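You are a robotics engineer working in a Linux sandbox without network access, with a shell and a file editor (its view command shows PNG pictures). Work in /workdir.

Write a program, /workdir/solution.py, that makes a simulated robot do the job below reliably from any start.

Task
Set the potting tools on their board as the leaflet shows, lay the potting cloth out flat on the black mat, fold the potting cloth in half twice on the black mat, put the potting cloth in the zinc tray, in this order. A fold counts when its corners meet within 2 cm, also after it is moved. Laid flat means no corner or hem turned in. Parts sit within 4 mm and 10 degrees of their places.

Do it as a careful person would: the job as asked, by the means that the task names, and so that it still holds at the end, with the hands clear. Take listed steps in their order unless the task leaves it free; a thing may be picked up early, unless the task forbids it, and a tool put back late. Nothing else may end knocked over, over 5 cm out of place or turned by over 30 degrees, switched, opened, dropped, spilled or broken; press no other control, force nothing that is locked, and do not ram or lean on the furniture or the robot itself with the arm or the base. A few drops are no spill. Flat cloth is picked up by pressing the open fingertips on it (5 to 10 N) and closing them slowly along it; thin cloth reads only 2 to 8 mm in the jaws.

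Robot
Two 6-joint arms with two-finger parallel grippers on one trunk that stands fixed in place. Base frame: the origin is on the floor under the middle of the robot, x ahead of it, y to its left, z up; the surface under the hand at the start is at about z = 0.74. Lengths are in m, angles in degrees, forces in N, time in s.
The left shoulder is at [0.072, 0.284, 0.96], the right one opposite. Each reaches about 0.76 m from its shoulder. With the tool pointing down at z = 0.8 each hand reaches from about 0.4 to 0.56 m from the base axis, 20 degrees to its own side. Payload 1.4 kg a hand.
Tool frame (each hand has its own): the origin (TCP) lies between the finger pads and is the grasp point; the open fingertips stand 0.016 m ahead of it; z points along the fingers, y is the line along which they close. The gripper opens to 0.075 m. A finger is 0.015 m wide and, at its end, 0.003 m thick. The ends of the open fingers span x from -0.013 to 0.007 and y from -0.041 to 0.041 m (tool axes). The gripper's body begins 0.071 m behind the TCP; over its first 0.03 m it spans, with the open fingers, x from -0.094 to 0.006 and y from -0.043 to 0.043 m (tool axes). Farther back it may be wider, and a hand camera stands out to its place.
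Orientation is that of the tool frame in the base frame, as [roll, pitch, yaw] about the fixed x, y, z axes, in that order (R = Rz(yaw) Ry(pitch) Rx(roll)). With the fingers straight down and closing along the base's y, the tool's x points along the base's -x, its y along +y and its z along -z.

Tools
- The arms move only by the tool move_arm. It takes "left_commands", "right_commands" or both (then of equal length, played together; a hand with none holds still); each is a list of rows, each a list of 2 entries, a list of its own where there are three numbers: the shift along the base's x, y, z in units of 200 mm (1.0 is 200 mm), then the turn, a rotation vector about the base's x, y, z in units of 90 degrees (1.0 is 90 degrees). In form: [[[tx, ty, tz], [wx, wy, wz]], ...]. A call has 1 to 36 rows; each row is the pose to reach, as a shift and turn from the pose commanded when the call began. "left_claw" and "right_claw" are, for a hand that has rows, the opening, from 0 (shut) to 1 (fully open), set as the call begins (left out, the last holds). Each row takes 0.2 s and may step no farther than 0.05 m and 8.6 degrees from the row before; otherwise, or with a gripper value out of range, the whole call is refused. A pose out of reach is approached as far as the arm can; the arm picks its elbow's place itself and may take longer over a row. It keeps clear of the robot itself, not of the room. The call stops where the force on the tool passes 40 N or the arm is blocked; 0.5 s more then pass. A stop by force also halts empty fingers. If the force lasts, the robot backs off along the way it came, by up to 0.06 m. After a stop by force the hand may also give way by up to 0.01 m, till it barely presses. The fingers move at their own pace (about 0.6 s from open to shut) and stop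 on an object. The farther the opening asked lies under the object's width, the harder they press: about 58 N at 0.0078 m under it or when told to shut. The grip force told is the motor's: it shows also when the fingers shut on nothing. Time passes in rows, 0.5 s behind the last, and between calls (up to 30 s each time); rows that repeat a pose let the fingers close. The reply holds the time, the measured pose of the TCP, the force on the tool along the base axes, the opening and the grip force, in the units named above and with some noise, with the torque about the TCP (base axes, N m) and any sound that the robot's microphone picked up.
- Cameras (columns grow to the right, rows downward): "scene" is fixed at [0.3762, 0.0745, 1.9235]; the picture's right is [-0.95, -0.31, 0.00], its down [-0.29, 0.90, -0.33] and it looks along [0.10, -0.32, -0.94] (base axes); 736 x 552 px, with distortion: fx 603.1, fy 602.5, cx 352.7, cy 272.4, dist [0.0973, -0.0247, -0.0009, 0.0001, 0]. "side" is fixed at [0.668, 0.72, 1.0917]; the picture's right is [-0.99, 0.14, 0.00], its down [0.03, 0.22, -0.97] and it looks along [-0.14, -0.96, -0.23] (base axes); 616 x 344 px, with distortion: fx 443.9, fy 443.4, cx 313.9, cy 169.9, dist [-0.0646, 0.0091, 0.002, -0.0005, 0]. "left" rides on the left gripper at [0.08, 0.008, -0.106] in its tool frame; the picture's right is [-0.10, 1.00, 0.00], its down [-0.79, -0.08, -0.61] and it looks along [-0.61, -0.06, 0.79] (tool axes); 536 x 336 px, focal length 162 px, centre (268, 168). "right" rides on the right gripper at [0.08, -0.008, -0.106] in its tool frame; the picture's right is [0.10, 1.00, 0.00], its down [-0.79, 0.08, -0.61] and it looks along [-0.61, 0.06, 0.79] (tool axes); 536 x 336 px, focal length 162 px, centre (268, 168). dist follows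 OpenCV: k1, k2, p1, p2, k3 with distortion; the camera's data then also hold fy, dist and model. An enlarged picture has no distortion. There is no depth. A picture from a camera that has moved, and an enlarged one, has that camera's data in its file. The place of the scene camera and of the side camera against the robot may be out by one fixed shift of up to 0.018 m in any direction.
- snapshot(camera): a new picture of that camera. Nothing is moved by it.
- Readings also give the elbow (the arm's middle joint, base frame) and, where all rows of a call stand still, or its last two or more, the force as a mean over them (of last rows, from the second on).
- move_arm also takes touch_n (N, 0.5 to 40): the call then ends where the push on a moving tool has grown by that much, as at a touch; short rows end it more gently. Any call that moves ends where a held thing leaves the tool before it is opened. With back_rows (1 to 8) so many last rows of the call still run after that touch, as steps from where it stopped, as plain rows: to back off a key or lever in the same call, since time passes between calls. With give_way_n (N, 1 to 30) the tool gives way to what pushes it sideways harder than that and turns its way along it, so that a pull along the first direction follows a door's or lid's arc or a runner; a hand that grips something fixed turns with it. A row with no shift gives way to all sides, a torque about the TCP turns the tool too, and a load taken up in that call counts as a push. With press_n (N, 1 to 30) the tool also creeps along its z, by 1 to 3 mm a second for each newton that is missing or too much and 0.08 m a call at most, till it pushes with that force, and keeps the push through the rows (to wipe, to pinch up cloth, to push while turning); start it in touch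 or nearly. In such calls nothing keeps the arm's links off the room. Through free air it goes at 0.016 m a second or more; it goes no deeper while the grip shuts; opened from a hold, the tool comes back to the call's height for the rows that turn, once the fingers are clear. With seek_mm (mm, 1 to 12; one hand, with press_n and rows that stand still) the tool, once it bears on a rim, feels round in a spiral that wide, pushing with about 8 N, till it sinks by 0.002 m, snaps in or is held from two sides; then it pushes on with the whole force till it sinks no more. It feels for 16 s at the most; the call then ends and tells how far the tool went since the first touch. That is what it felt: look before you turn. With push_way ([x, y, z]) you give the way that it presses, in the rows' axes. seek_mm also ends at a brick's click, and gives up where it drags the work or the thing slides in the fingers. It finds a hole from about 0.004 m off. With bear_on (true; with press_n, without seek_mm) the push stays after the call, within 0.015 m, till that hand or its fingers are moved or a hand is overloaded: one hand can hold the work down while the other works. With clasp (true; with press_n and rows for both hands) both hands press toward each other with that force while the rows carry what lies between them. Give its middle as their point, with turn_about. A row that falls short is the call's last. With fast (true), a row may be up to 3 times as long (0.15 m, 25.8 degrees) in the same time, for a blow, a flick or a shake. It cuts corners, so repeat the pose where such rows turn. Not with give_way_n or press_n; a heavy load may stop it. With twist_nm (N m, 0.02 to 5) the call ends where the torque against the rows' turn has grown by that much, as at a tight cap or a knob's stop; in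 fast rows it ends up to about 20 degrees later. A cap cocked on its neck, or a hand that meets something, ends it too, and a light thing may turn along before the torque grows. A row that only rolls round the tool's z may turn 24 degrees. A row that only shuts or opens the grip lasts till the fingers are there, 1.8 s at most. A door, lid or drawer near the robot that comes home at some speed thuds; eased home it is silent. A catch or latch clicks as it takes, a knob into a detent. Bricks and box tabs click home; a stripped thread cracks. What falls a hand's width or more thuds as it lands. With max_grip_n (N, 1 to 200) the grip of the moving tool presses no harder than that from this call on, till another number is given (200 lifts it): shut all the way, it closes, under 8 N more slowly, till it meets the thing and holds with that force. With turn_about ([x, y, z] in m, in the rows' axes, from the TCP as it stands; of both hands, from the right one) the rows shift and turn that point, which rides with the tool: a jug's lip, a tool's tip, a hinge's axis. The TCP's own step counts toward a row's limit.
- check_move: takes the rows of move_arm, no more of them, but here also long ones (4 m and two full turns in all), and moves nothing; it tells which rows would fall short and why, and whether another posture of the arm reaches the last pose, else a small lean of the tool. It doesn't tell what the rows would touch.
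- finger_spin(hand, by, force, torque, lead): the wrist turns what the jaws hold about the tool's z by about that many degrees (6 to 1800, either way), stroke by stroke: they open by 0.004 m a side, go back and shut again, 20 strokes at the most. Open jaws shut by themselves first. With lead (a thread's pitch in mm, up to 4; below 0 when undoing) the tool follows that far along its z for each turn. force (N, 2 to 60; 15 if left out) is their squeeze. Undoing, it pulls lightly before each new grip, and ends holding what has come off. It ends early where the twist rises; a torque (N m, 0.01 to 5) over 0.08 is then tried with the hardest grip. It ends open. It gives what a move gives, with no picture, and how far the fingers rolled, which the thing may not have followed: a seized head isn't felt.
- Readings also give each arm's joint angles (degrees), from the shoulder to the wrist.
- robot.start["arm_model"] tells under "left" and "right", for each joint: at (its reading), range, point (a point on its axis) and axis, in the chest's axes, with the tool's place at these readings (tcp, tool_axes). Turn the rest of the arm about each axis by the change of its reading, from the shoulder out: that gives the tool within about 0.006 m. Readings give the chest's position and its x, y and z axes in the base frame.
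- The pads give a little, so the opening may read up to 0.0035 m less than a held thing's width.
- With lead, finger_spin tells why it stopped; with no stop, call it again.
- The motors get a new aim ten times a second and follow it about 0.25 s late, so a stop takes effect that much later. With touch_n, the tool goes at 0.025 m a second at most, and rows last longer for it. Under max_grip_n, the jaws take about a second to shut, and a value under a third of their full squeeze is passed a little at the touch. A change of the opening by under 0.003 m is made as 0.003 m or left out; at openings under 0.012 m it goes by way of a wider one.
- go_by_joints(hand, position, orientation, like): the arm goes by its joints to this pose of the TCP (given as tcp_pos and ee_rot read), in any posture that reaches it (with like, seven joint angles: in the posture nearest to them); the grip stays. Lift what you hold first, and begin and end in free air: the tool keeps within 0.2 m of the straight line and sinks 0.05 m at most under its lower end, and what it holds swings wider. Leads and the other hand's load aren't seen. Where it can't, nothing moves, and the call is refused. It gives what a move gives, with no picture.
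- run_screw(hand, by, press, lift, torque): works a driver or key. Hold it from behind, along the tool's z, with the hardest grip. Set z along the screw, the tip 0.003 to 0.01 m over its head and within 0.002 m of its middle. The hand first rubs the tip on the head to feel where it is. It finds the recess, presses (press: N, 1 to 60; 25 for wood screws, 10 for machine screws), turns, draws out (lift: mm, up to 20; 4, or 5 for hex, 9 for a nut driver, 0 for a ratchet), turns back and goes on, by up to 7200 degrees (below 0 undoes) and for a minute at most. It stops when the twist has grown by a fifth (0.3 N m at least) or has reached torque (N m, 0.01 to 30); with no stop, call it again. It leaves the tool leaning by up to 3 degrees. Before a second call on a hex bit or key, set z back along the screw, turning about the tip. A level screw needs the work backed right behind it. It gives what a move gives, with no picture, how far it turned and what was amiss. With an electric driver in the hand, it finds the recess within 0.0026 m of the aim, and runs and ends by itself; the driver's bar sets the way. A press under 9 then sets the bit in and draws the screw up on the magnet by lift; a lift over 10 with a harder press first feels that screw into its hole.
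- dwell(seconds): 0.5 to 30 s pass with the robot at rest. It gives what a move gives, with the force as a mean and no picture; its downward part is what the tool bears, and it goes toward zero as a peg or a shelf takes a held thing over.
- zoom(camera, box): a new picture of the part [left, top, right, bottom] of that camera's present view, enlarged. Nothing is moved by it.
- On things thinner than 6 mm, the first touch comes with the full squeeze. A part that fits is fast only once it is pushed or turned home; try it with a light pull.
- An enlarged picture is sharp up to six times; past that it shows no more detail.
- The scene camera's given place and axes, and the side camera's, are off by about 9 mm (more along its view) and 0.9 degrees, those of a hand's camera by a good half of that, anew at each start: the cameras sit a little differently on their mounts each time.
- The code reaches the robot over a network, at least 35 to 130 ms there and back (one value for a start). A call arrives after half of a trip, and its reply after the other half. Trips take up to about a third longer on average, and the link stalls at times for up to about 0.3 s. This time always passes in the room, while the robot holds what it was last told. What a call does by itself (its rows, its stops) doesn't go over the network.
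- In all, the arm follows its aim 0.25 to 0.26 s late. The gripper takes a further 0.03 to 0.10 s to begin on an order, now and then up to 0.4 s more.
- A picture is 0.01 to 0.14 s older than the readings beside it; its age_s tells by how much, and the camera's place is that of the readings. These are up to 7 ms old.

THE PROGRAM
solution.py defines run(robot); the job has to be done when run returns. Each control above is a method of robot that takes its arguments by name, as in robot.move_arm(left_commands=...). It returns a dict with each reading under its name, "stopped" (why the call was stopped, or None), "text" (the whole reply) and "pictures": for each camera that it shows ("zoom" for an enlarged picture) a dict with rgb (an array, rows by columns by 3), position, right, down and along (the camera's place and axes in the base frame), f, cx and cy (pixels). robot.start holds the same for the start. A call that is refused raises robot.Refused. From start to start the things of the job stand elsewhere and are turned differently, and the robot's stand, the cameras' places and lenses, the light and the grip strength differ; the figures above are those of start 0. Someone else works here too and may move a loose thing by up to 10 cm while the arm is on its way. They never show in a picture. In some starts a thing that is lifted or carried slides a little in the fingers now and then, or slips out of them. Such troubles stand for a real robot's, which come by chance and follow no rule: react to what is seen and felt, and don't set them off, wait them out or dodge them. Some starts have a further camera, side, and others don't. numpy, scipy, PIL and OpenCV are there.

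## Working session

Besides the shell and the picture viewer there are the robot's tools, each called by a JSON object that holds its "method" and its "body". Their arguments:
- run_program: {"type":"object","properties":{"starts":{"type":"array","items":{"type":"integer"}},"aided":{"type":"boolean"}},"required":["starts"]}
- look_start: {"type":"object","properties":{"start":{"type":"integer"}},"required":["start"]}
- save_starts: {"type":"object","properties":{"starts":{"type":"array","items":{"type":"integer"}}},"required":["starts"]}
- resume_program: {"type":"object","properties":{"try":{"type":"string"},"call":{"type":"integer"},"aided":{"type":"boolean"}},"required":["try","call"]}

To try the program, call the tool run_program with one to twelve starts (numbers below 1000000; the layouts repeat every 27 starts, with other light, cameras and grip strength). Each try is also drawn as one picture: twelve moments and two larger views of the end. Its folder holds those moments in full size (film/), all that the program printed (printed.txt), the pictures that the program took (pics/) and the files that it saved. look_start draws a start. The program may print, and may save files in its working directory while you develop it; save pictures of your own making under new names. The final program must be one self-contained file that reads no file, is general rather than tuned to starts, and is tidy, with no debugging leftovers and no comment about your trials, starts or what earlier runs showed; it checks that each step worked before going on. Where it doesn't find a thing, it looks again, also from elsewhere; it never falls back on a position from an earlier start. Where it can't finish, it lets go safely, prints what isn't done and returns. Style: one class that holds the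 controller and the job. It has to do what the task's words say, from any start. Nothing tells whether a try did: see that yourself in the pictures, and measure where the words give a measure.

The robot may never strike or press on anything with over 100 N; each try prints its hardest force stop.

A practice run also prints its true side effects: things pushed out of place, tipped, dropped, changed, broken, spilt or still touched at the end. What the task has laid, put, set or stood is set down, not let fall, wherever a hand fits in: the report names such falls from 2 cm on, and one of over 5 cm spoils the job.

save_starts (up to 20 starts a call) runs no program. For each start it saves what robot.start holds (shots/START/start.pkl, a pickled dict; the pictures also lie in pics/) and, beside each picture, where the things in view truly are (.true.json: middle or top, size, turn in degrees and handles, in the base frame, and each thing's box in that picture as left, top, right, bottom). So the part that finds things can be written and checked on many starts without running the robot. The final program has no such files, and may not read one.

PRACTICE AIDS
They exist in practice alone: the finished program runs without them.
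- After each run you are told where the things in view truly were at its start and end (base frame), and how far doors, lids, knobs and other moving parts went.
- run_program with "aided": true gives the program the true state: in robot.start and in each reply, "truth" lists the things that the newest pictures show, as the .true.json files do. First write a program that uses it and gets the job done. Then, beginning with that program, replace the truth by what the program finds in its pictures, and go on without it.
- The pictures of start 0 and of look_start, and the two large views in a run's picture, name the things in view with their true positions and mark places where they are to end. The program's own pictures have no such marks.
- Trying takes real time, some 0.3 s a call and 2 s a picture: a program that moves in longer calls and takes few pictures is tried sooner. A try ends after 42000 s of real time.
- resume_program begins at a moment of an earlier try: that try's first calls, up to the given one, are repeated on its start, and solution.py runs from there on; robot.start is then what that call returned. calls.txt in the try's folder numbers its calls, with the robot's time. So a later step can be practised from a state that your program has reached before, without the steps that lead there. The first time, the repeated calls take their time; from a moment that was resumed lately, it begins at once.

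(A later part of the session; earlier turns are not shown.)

```bash
cd /workdir && python - <<'E'
p='src/f_items.py';s=open(p).read()
a=s.index('    if colour == "pale":\n        poses = poses[np.argsort');b=s.index("STAND_OFF, LIFT_Z")
s=s[:a]+'''    groups = [poses]
    if colour == "pale":
        groups, poses = [], poses[np.argsort(-pale_bar(cam, poses))[:600]]
        while len(poses) and len(groups) < 4:
            near = np.linalg.norm(poses[:, :3, 3] - poses[0, :3, 3], axis=1) < 0.035
            groups, poses = groups + [poses[near][:12]], poses[~near]
    steps = [0, 0, 0.14 * (not item.upright), 0.004, 0.004, 0]
    return max((fit_from_afar(cam, item, match_item(cam, item, group, steps)) for group in groups), key=lambda fit: fit.quality)


'''+s[b:]
open(p,'w').write(s)
E
sed -i 's/(rim > 0.011)/(rim > 0.013)/' src/k_items.py; python t35.py | cut -c1-70; cat src/e_cloth_vision.py; cat exp/d2.py exp/e5.py
```

```text
031_start1 0.83   5   -0 (0.82 0) second 0.54 192 0.2s
031_start16 0.73   3    0 (0.77 6) second 0.67 72 0.2s
031_start9 0.80   2    1 (0.81 6) second 0.62 245 0.2s
033_start1 0.81   3    1 (0.83 2) second 0.51 202 0.2s
033_start12 0.67   7    3 (0.67 0) second 0.46 140 0.2s
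033_start14 0.72   7    1 (0.72 2) second 0.50 119 0.2s
033_start15 0.72   4   -1 (0.72 3) second 0.48 222 0.2s
033_start3 0.71   6   -2 (0.71 1) second 0.46 132 0.2s
033_start4 0.70  22   -0 (0.73 0) second 0.49 108 0.2s
033_start7 0.76   3   -0 (0.77 2) second 0.49 154 0.2s
033_start9 0.80   2    1 (0.82 0) second 0.60 243 0.2s


# ---------------------------------------------------------------- seeing the cloth

CLOTH_SIDE = 0.376
STRIPE_PERIOD, STRIPE_WIDTH, STRIPE_INSETS = 0.047, 0.003, (0.005, 0.027)
PLAN_STEP = 0.001
PINCH_GAP, FOLD_GAP, HEM_INSET = 0.045, 0.06, 0.014
FOLD_DRAG, RIDGE = 0.03, 0.025


def across(v):
    """The level vector a quarter turn to the left."""
    v = np.asarray(v, float)
    return np.stack([-v[..., 1], v[..., 0]], -1)


def map_value(ground, layer, points):
    i = np.clip(np.round((np.asarray(points)[..., :2] - ground.origin) / 0.01).astype(int), 0, len(layer) - 1)
    return layer[i[..., 0], i[..., 1]]


def plan_points(middle, half):
    ticks = np.arange(-half, half, PLAN_STEP)
    return np.stack(np.meshgrid(middle[0] + ticks, middle[1] + ticks), -1)


def plan_sample(view, layer, points):
    return sample(layer, (np.asarray(points)[..., :2] - view.origin) / PLAN_STEP)


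def cloth_view(origin, tones, unknown, near=None):
    """The cloth in a plan of colour tones: its mask, its outline (anticlockwise, every 2 mm) and its stripes."""
    smooth = cv2.GaussianBlur(tones, (0, 0), 1.0)
    warm = (smooth[..., 0] - smooth[..., 1] > 0.17) & (smooth[..., 0] > 0.035) & (smooth[..., 0] < 0.6) & ~unknown
    warm = cv2.morphologyEx(warm.astype(np.uint8), cv2.MORPH_OPEN, np.ones((5, 5), np.uint8))
    contours = cv2.findContours(cv2.morphologyEx(warm, cv2.MORPH_CLOSE, np.ones((3, 3), np.uint8)), cv2.RETR_EXTERNAL,
                                cv2.CHAIN_APPROX_NONE)[0]
    contours = [c for c in contours if cv2.contourArea(c) > 0.002 / PLAN_STEP ** 2]
    if not contours:
        return None
    contour = max(contours, key=lambda c: cv2.contourArea(c) if near is None
                  else cv2.pointPolygonTest(c, ((near - origin) / PLAN_STEP).tolist(), True))
    mask = cv2.fillPoly(np.zeros_like(warm), [contour], 1).astype(np.float32)
    line = ndimage.gaussian_filter1d(contour[:, 0].astype(float), 1.5, axis=0, mode="wrap")
    line = line if cv2.contourArea(contour, True) > 0 else line[::-1]
    run = np.r_[0, np.cumsum(np.linalg.norm(np.diff(line, axis=0, append=line[:1]), axis=1))]
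    outline = np.stack([np.interp(np.arange(0, run[-1], 2.0), run[:-1], c, period=run[-1]) for c in line.T], 1)
    view = NS(origin=np.asarray(origin), mask=mask, red=smooth[..., 0].copy(), bright=smooth[..., 2].copy(),
              outline=origin + outline * PLAN_STEP, share=float(mask.sum()) * (PLAN_STEP / CLOTH_SIDE) ** 2,
              middle=origin + np.argwhere(mask).mean(0)[::-1] * PLAN_STEP,
              depth=cv2.distanceTransform(mask.astype(np.uint8), cv2.DIST_L2, 5) * PLAN_STEP,
              unknown=cv2.dilate(unknown.astype(np.float32), np.ones((9, 9), np.uint8)))
    view.corners = outline_corners(view)
    return view


def stripe_match(view, tip, sides, size=0.046):
    """How well the stripes by a corner run as they do at one of the cloth's own corners, and that corner's insets."""
    ticks = np.arange(0.003, size, 0.0015)
    grid = tip + ticks[:, None, None] * sides[0] + ticks[None, :, None] * sides[1]
    inside = plan_sample(view, view.depth, grid) > 0.002
    if inside.mean() < 0.5:
        return 0.0, (0, 0)
    red = plan_sample(view, view.red, grid)[inside]
    red = unit(np.minimum(red, np.percentile(red, 92)) - np.minimum(red, np.percentile(red, 92)).mean())
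    phases = np.add.outer(STRIPE_INSETS, np.linspace(-0.004, 0.004, 5)).ravel()
    off = (ticks - phases[:, None] + STRIPE_PERIOD / 2) % STRIPE_PERIOD - STRIPE_PERIOD / 2
    stripes = np.exp(-0.5 * (off / STRIPE_WIDTH) ** 2)
    models = np.maximum(stripes[:, None, :, None], stripes[None, :, None, :])[:, :, inside]
    models = models - models.mean(2, keepdims=True)
    scores = models @ red / (np.linalg.norm(models, axis=2) + 1e-9)
    i, j = np.unravel_index(scores.argmax(), scores.shape)
    return float(scores[i, j]), (int(i >= 5), int(j >= 5))


def outline_corners(view):
    """The points of the outline that stick out, each rated as a corner of the cloth's own (0 to 1)."""
    P = view.outline
    ahead, behind = (np.roll(P, -s * 15, 0) - np.roll(P, -s * 2, 0) for s in (1, -1))
    opening = np.arctan2((across(ahead) * behind).sum(1), (ahead * behind).sum(1)) % (2 * math.pi)
    chord = np.linalg.norm(np.roll(P, -10, 0) - np.roll(P, 10, 0), axis=1) + (opening > 2.5)
    corners = []
    for i in np.flatnonzero((chord == ndimage.minimum_filter1d(chord, 17, mode="wrap")) & (opening < 2.4)):
        lines, bend = [], 0.0
        for s in (1, -1):
            arc = P[(i + s * np.arange(3, 20)) % len(P)]
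            _, spread, axes = np.linalg.svd(arc - arc.mean(0))
            lines.append((arc.mean(0), axes[0] * np.sign(axes[0] @ (arc[-1] - arc[0]))))
            bend = max(bend, spread[1] / math.sqrt(len(arc)))
        (a, u), (b, v) = lines
        angle = math.atan2(across(u) @ v, u @ v) % (2 * math.pi)
        tip = a + u * (across(v) @ (b - a)) / (across(v) @ u) if 0.5 < angle < 2.5 else P[i]
        blunt = float(np.linalg.norm(P - tip, axis=1).min())
        tip = tip if blunt < 0.008 else P[i]
        stripes, insets = stripe_match(view, tip, (u, v)) if 0.9 < angle < 2.2 else (0.0, (0, 0))
        own = (np.clip((stripes - 0.3) / 0.35, 0, 1) * np.clip(1.5 - abs(angle - math.pi / 2) / 0.4, 0, 1)
               * np.clip(1.6 - blunt / 0.006, 0, 1) * np.clip(1.6 - bend / 0.002, 0.2, 1))
        if not plan_sample(view, view.unknown, P[None, i:i + 1])[0, 0]:
            corners.append(NS(tip=tip, sides=(u, v), angle=angle, insets=insets, own=float(own), index=i, stripes=stripes, blunt=blunt, bend=bend))
    return corners


def grip_by_corner(view, corner, along, gap, play=0.5):
    """The place next to a corner where both fingertips, closing about along a heading, stand on the cloth."""
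    places = corner.tip + box_grid((0, 0), (0.07, 0.07), 0.002)[:, :2]
    best = None
    for off in np.linspace(-play, play, 5):
        u = direction(along + off)
        prints = np.array([a * (gap / 2 + 0.0015) * u + b * across(u) for a in (-1, 1) for b in (-0.006, 0.006)])
        margin = plan_sample(view, view.depth, places[:, None] + prints).min(1)
        cost = np.linalg.norm(places - corner.tip, axis=1) + 20 * np.maximum(0.005 - margin, 0) + 0.025 * abs(off)
        if best is None or cost.min() < best.cost:
            best = NS(point=places[cost.argmin()], along=along + off, cost=float(cost.min()))
    return best


def hem_between(view, a, b):
    """Whether the outline runs nearly straight from one corner to the other."""
    count, u = len(view.outline), unit(b.tip - a.tip)
    for start, end in ((a.index, b.index), (b.index, a.index)):
        arc = view.outline[(start + np.arange((end - start) % count + 1)) % count]
        if np.abs((arc - a.tip) @ across(u)).max() < 0.03:
            return True
    return False
def run(robot):
    j=PottingJob(Counted(robot))
    j.park(); j.survey(); m=j.calibrate(); j.dev_things=tray_things(j); log('calib',m.max()); checkpoint(j)
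    rng=np.random.default_rng(0);trailing=None;fails=0
    for k in range(6):
        v=j.look_at_cloth();t=j.robot.truth['potting cloth'];keep_view(j,v,k)
        done=t['lies_open']>.96 and sum(c.own>.5 for c in v.corners)>=4
        g=None if done or k==5 else j.choose_grips(v,trailing,rng,.05+.15*fails)
        if g: v.marks=[x.point for x in g.values()]
        frame(draw_view(v,true_corners(j)),'%d %.2f %.2f'%(k,t['lies_open'],v.share))
        log('ROUND',k,t['lies_open'],np.round(true_corners(j)*1e3).astype(int).tolist(),'t %.0f'%j.reading['clock'])
        if done or k==5: break
        trailing=j.spread_once(v,g) if g else None
        fails=fails+1 if trailing is None else 0
        j.park();checkpoint(j)
    times(j)
def run(robot):
    j=restore(robot);v,C=top(j,'0');C=C[:,:2]
    p=j.fold_first(C.mean(0),heading(C[3]-C[0]+C[2]-C[1]));j.park();v,C=top(j,'1');log(misfit(j));checkpoint(j)
    if p:
        (c,(a,b),ang)=cv2.minAreaRect((v.outline*1000).astype(np.float32));u=direction(math.radians(ang+(90 if a>b else 0)));log(c,a,b,ang)
        p=j.fold_second(np.array(c)/1000,u,min(a,b)/1000);j.park();v,C=top(j,'2');log(misfit(j));sidepic(j,'pack',np.r_[v.middle,MAT_Z],.12)
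    checkpoint(j);times(j)
```

```bash
cd /workdir
cat t18.py | head -30; ls tmp/truth_*.pkl; cat > t37.py <<'E'
exec(open('mock.py').read())
ims=[]
for i in range(27):
    t=layout(i);im=np.full((250,330,3),255,np.uint8);px=lambda p:np.round(np.stack([165-np.asarray(p)[...,1]*190,235-np.asarray(p)[...,0]*190],-1)).astype(np.int32)
    def box(T,h,col): cv2.polylines(im,[px(apply(T,[[a*h[0],b*h[1],0] for a,b in((1,1),(1,-1),(-1,-1),(-1,1))]))],True,col,1)
    box(pose(p=PLATFORM[0]),PLATFORM[1],(128,128,128))
    B=TT(t['tool board']);box(B,BOARD_HALF,(160,80,0))
    for it in KIT[:4]: cv2.circle(im,tuple(px((B@it.seat)[:3,3]).tolist()),4,(255,0,0),-1)
    o=''
    if 'zinc tray' in t: box(TT(t['zinc tray']),TRAY_HALF,(0,0,255))
    if 'black mat' in t:
        M=TT(t['black mat']);box(M,MAT_HALF,(0,0,0))
        for nm,h,s in(('tool board',BOARD_HALF,1),('zinc tray',TRAY_HALF,-1)):
            if nm in t:
                P=apply(TT(t[nm]),box_outline((0,0),h,.005)[0])-M[:3,3];P=P[np.abs(P[:,0])<.2]
                o+=' %.0f'%((.225-(s*P[:,1]).min())*100 if len(P) else -9)
    for h in HANDS: cv2.circle(im,tuple(px(SHOULDER[h]).tolist()),int(.66*190),(200,230,200),1)
    cv2.putText(im,'%d:%s'%(i,o),(4,16),0,.55,(0,0,0));ims.append(im[40:]);ims[-1][:22]=im[:22]
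ims+=[ims[0]*0]*(30-27)
save('tmp/m.png',np.vstack([np.hstack(ims[i:i+5]) for i in range(0,30,5)]))
E
python t37.py
```

```text
exec(open('/workdir/mock.py').read())
ims=[]
for i in range(27):
    im=np.full((330,250,3),255,np.uint8)
    def px(p): p=np.asarray(p);return np.round(np.stack([p[...,0]*250+10,165-p[...,1]*200*1.0],-1)).astype(np.int32)
    def px(p): p=np.asarray(p);return np.round(np.stack([p[...,0]*220+20,165-p[...,1]*220],-1)).astype(np.int32)
    t=layout(i)
    def rect(T,h,col): cv2.polylines(im,[px(apply(T,[[h[0],h[1],0],[-h[0],h[1],0],[-h[0],-h[1],0],[h[0],-h[1],0]]))],True,col,2)
    rect(pose(p=PLATFORM[0]),PLATFORM[1],(128,128,128))
    for h in HANDS:
        for r in (.54,.68): cv2.circle(im,tuple(px(SHOULDER[h]).tolist()),int(r*220),(200,200,255),1)
    if 'black mat' in t: rect(TT(t['black mat']),MAT_HALF,(0,0,0))
    if 'zinc tray' in t: rect(TT(t['zinc tray']),TRAY_HALF,(0,150,150))
    B=TT(t['tool board']);rect(B,BOARD_HALF,(160,90,0))
    for x,y,r in ((.041,.136,.025),(-.043,.136,.021),(.041,.066,.01),(-.043,.066,.01)): cv2.circle(im,tuple(px(apply(B,[x,y,0])).tolist()),int(r*220),(255,0,0),-1)
    cv2.putText(im,str(i),(200,20),0,.6,(0,0,0),2);cv2.rectangle(im,(0,0),(249,329),(0,0,0));ims.append(im)
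save('tmp/m.png',np.vstack([np.hstack((ims+[ims[0]*0])[k:k+7]) for k in range(0,28,7)]))ls: cannot access 'tmp/truth_*.pkl': No such file or directory
```

View /workdir/tmp/m.png

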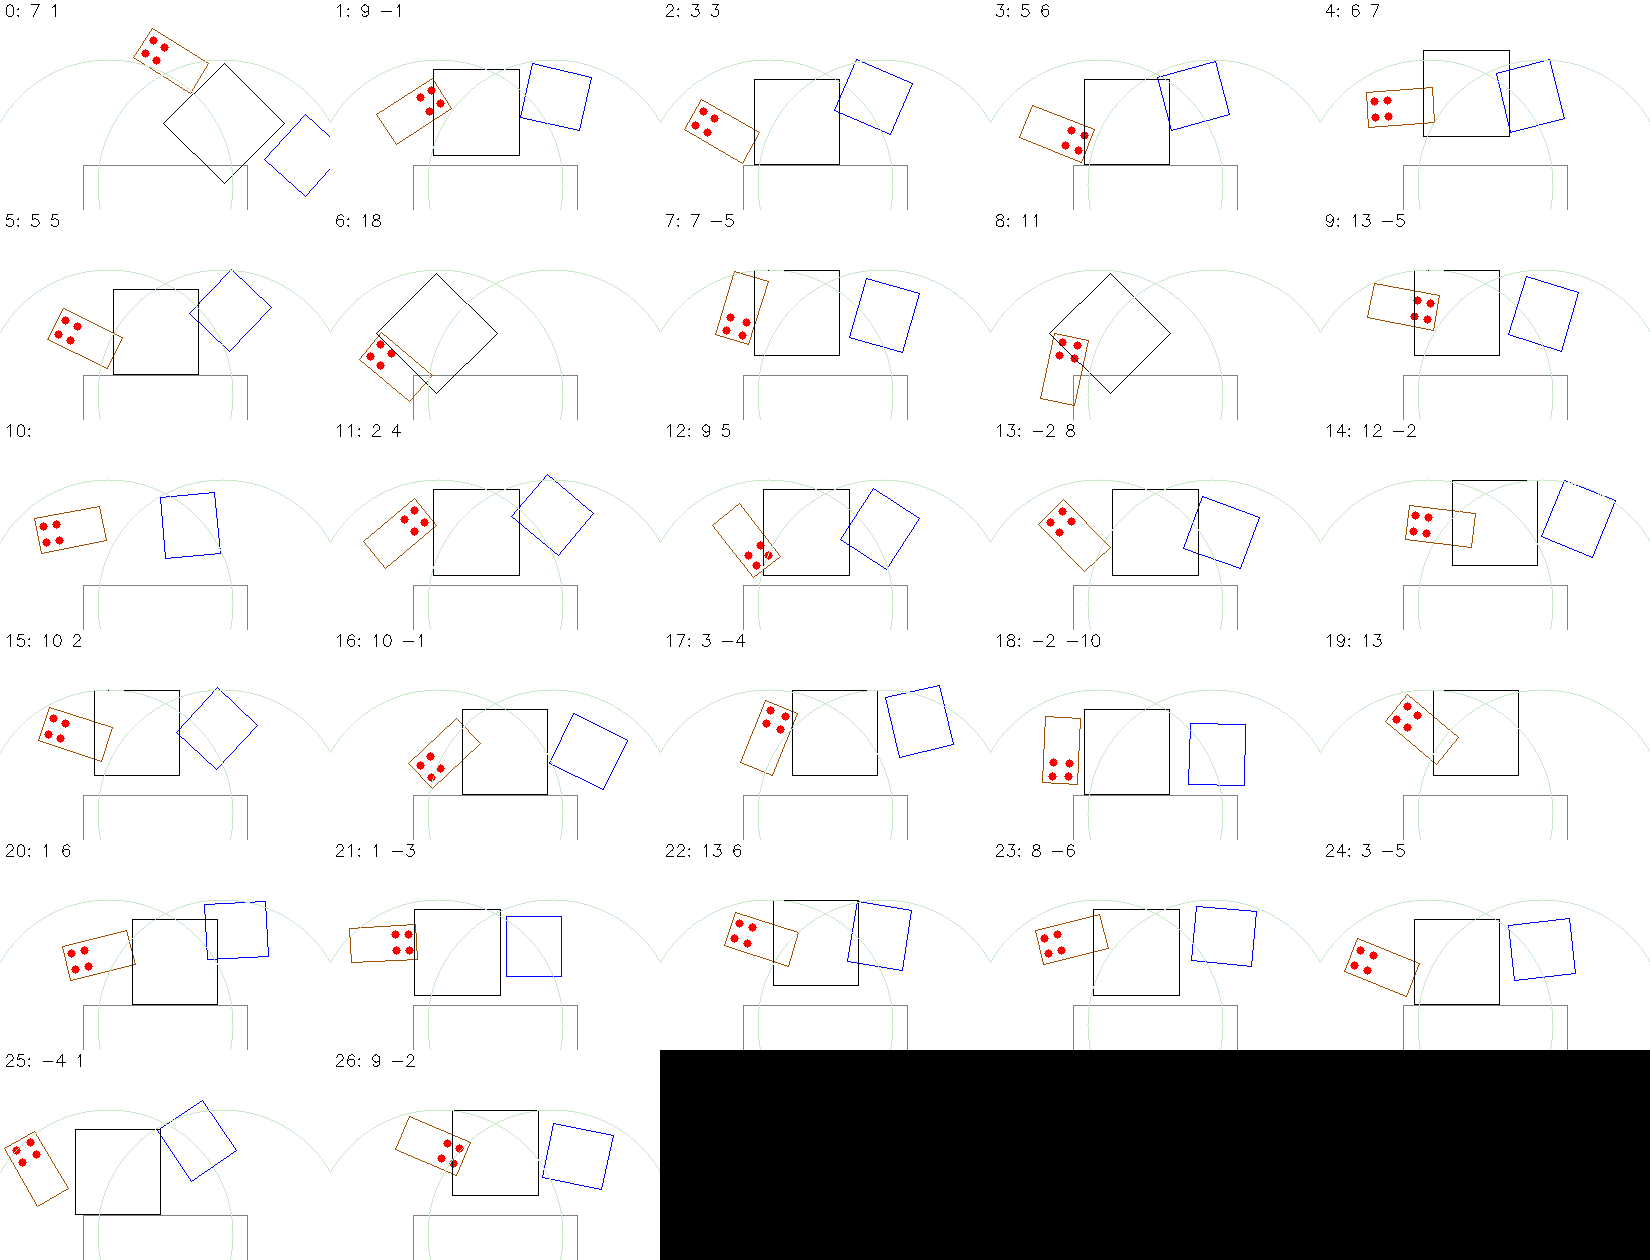

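```bash
cd /workdir && for d in $(grep -l ROUND runs/*/dev.txt); do echo "$d $(grep ROUND $d | awk '{printf "%s ",$3}') $(grep ROUND $d | tail -1 | awk '{print $NF}') $(grep real $d | cut -c1-90)"; done; python - <<'E'
exec(open('/workdir/mock.py').read())
for i in (9,22,18,25,13,11): t=layout(i);print(i,t['tool board']['centre'],t['tool board'].get('foot_top_z'),t['zinc tray']['centre'],t['zinc tray'].get('foot_top_z'))
print(layout(9)['potting cloth']);print(list(layout(9)))
E
cat fm.py
```

```text
runs/022_start1/dev.txt 0.2 0.67 0.72 0.94 0.93 0.91  438 real {'move_arm': 919, 'snapshot': 16, 'dwell': 6, 'zoom': 29, 'move_armP': 357} cpu 17
runs/022_start11/dev.txt 0.18 0.56 0.96  205 
runs/022_start13/dev.txt 0.22 0.53 0.67 0.88 0.88 0.88  314 real {'move_arm': 689, 'snapshot': 14, 'dwell': 7, 'zoom': 19, 'move_armP': 252} cpu 14
runs/022_start16/dev.txt 0.19 0.57 0.96 0.81 0.9 0.88  416 real {'move_arm': 912, 'snapshot': 15, 'dwell': 6, 'zoom': 20, 'move_armP': 306} cpu 17
runs/022_start17/dev.txt 0.19 0.53 0.83 0.4 0.4 0.96  483 real {'move_arm': 859, 'snapshot': 15, 'dwell': 7, 'zoom': 24, 'move_armP': 356} cpu 17
runs/022_start2/dev.txt 0.18 0.6 0.95 0.98 0.95 0.48  486 real {'move_arm': 1018, 'snapshot': 16, 'dwell': 6, 'zoom': 24, 'move_armP': 334} cpu 19
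runs/022_start20/dev.txt 0.19 0.55 0.95 0.92 0.77 0.75  367 real {'move_arm': 857, 'snapshot': 16, 'dwell': 6, 'zoom': 18, 'move_armP': 254} cpu 17
runs/022_start23/dev.txt 0.2 0.74 0.18 0.19  354 
runs/022_start26/dev.txt 0.19 0.53 0.53 0.71 0.7 0.81  445 real {'move_arm': 896, 'snapshot': 16, 'dwell': 6, 'zoom': 26, 'move_armP': 370} cpu 16
runs/022_start5/dev.txt 0.2 0.51 0.85 0.9 0.87 0.94  494 real {'move_arm': 947, 'snapshot': 16, 'dwell': 5, 'zoom': 30, 'move_armP': 358} cpu 18
9 [0.521, 0.43, 0.752] [0.74, 0.763] [0.482, -0.306, 0.748] [0.74, 0.756]
22 [0.507, 0.335, 0.752] [0.74, 0.763] [0.525, -0.286, 0.749] [0.74, 0.758]
18 [0.394, 0.494, 0.75] [0.74, 0.76] [0.373, -0.324, 0.748] [0.74, 0.756]
25 [0.403, 0.68, 0.75] [0.74, 0.76] [0.552, -0.166, 0.749] [0.74, 0.758]
13 [0.419, 0.427, 0.75] [0.74, 0.76] [0.436, -0.349, 0.749] [0.74, 0.758]
11 [0.431, 0.502, 0.751] [0.74, 0.762] [0.53, -0.301, 0.749] [0.74, 0.758]
{'name': 'potting cloth', 'centre': [0.445, 0.136, 0.766], 'corners': [[0.472, 0.234, 0.754], [0.351, 0.218, 0.743], [0.391, 0.084, 0.763], [0.54, 0.039, 0.752]], 'top_z': 0.806, 'own_corners': [[0.351, 0.218, 0.743], [0.434, 0.151, 0.743], [0.53, 0.026, 0.744], [0.39, 0.205, 0.759]], 'lies_open': 0.19, 'box': [311, 249, 389, 327]}
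['tool board', 'red mini spade', 'yellow mini rake', 'blue mini brush', 'purple mini dibber', 'white mini fork', 'squeeze bottle', 'air blower', 'sealed powder tub', 'twine spool', 'potting cloth', 'kit tray', 'zinc tray', 'black mat']
import sys,glob,os
from tools_m import montage
d=sorted(glob.glob('/workdir/runs/*'));k=os.path.basename(d[-1])[:3] if len(sys.argv)<4 else sys.argv[3]
ds=[x for x in d if os.path.basename(x).startswith(k)]
cols=int(sys.argv[1]) if len(sys.argv)>1 else 3; sc=float(sys.argv[2]) if len(sys.argv)>2 else .7
F=[];L=[]
for x in ds:
    print('==',x[14:]);print(open(x+'/dev.txt').read()[-(9000//len(ds)):])
    f=sorted(glob.glob(x+'/f_*.png'));F+=f;L+=['\n\n'+x[18:]]*len(f)
print(len(F),'frames')
if F: montage(F,'/workdir/tmp/m.png',cols,sc,L)
```

```bash
cd /workdir && wc -l src/*.py exp/*.py && cat mk.sh
```

```text
   205 src/a_geom.py
   256 src/b_vision.py
   107 src/c_body.py
    87 src/d_space.py
   125 src/e_cloth_vision.py
   275 src/f_items.py
   270 src/g_arms.py
   152 src/h_plan.py
   384 src/k_items.py
   306 src/p_cloth.py
   103 src/q_fold.py
    35 exp/base.py
     8 exp/c0.py
     9 exp/c1.py
    16 exp/c2.py
    14 exp/c3.py
    26 exp/c4.py
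    19 exp/c5.py
    11 exp/c6.py
    17 exp/c7.py
    26 exp/cal2.py
    16 exp/calib.py
    63 exp/clib.py
    21 exp/d1.py
    16 exp/d2.py
    21 exp/d3.py
    52 exp/devhead.py
     9 exp/e1.py
    14 exp/e2.py
    22 exp/e3.py
    11 exp/e4.py
     7 exp/e5.py
    15 exp/fric.py
    15 exp/g2.py
    33 exp/geo.py
     9 exp/i1.py
    20 exp/i2.py
    19 exp/ilib.py
    22 exp/k1.py
  2836 total
#!/bin/bash
cd /workdir; cat src/[a-y]_*.py exp/devhead.py $(for n in "$@"; do echo exp/$n.py; done) > solution.py
```

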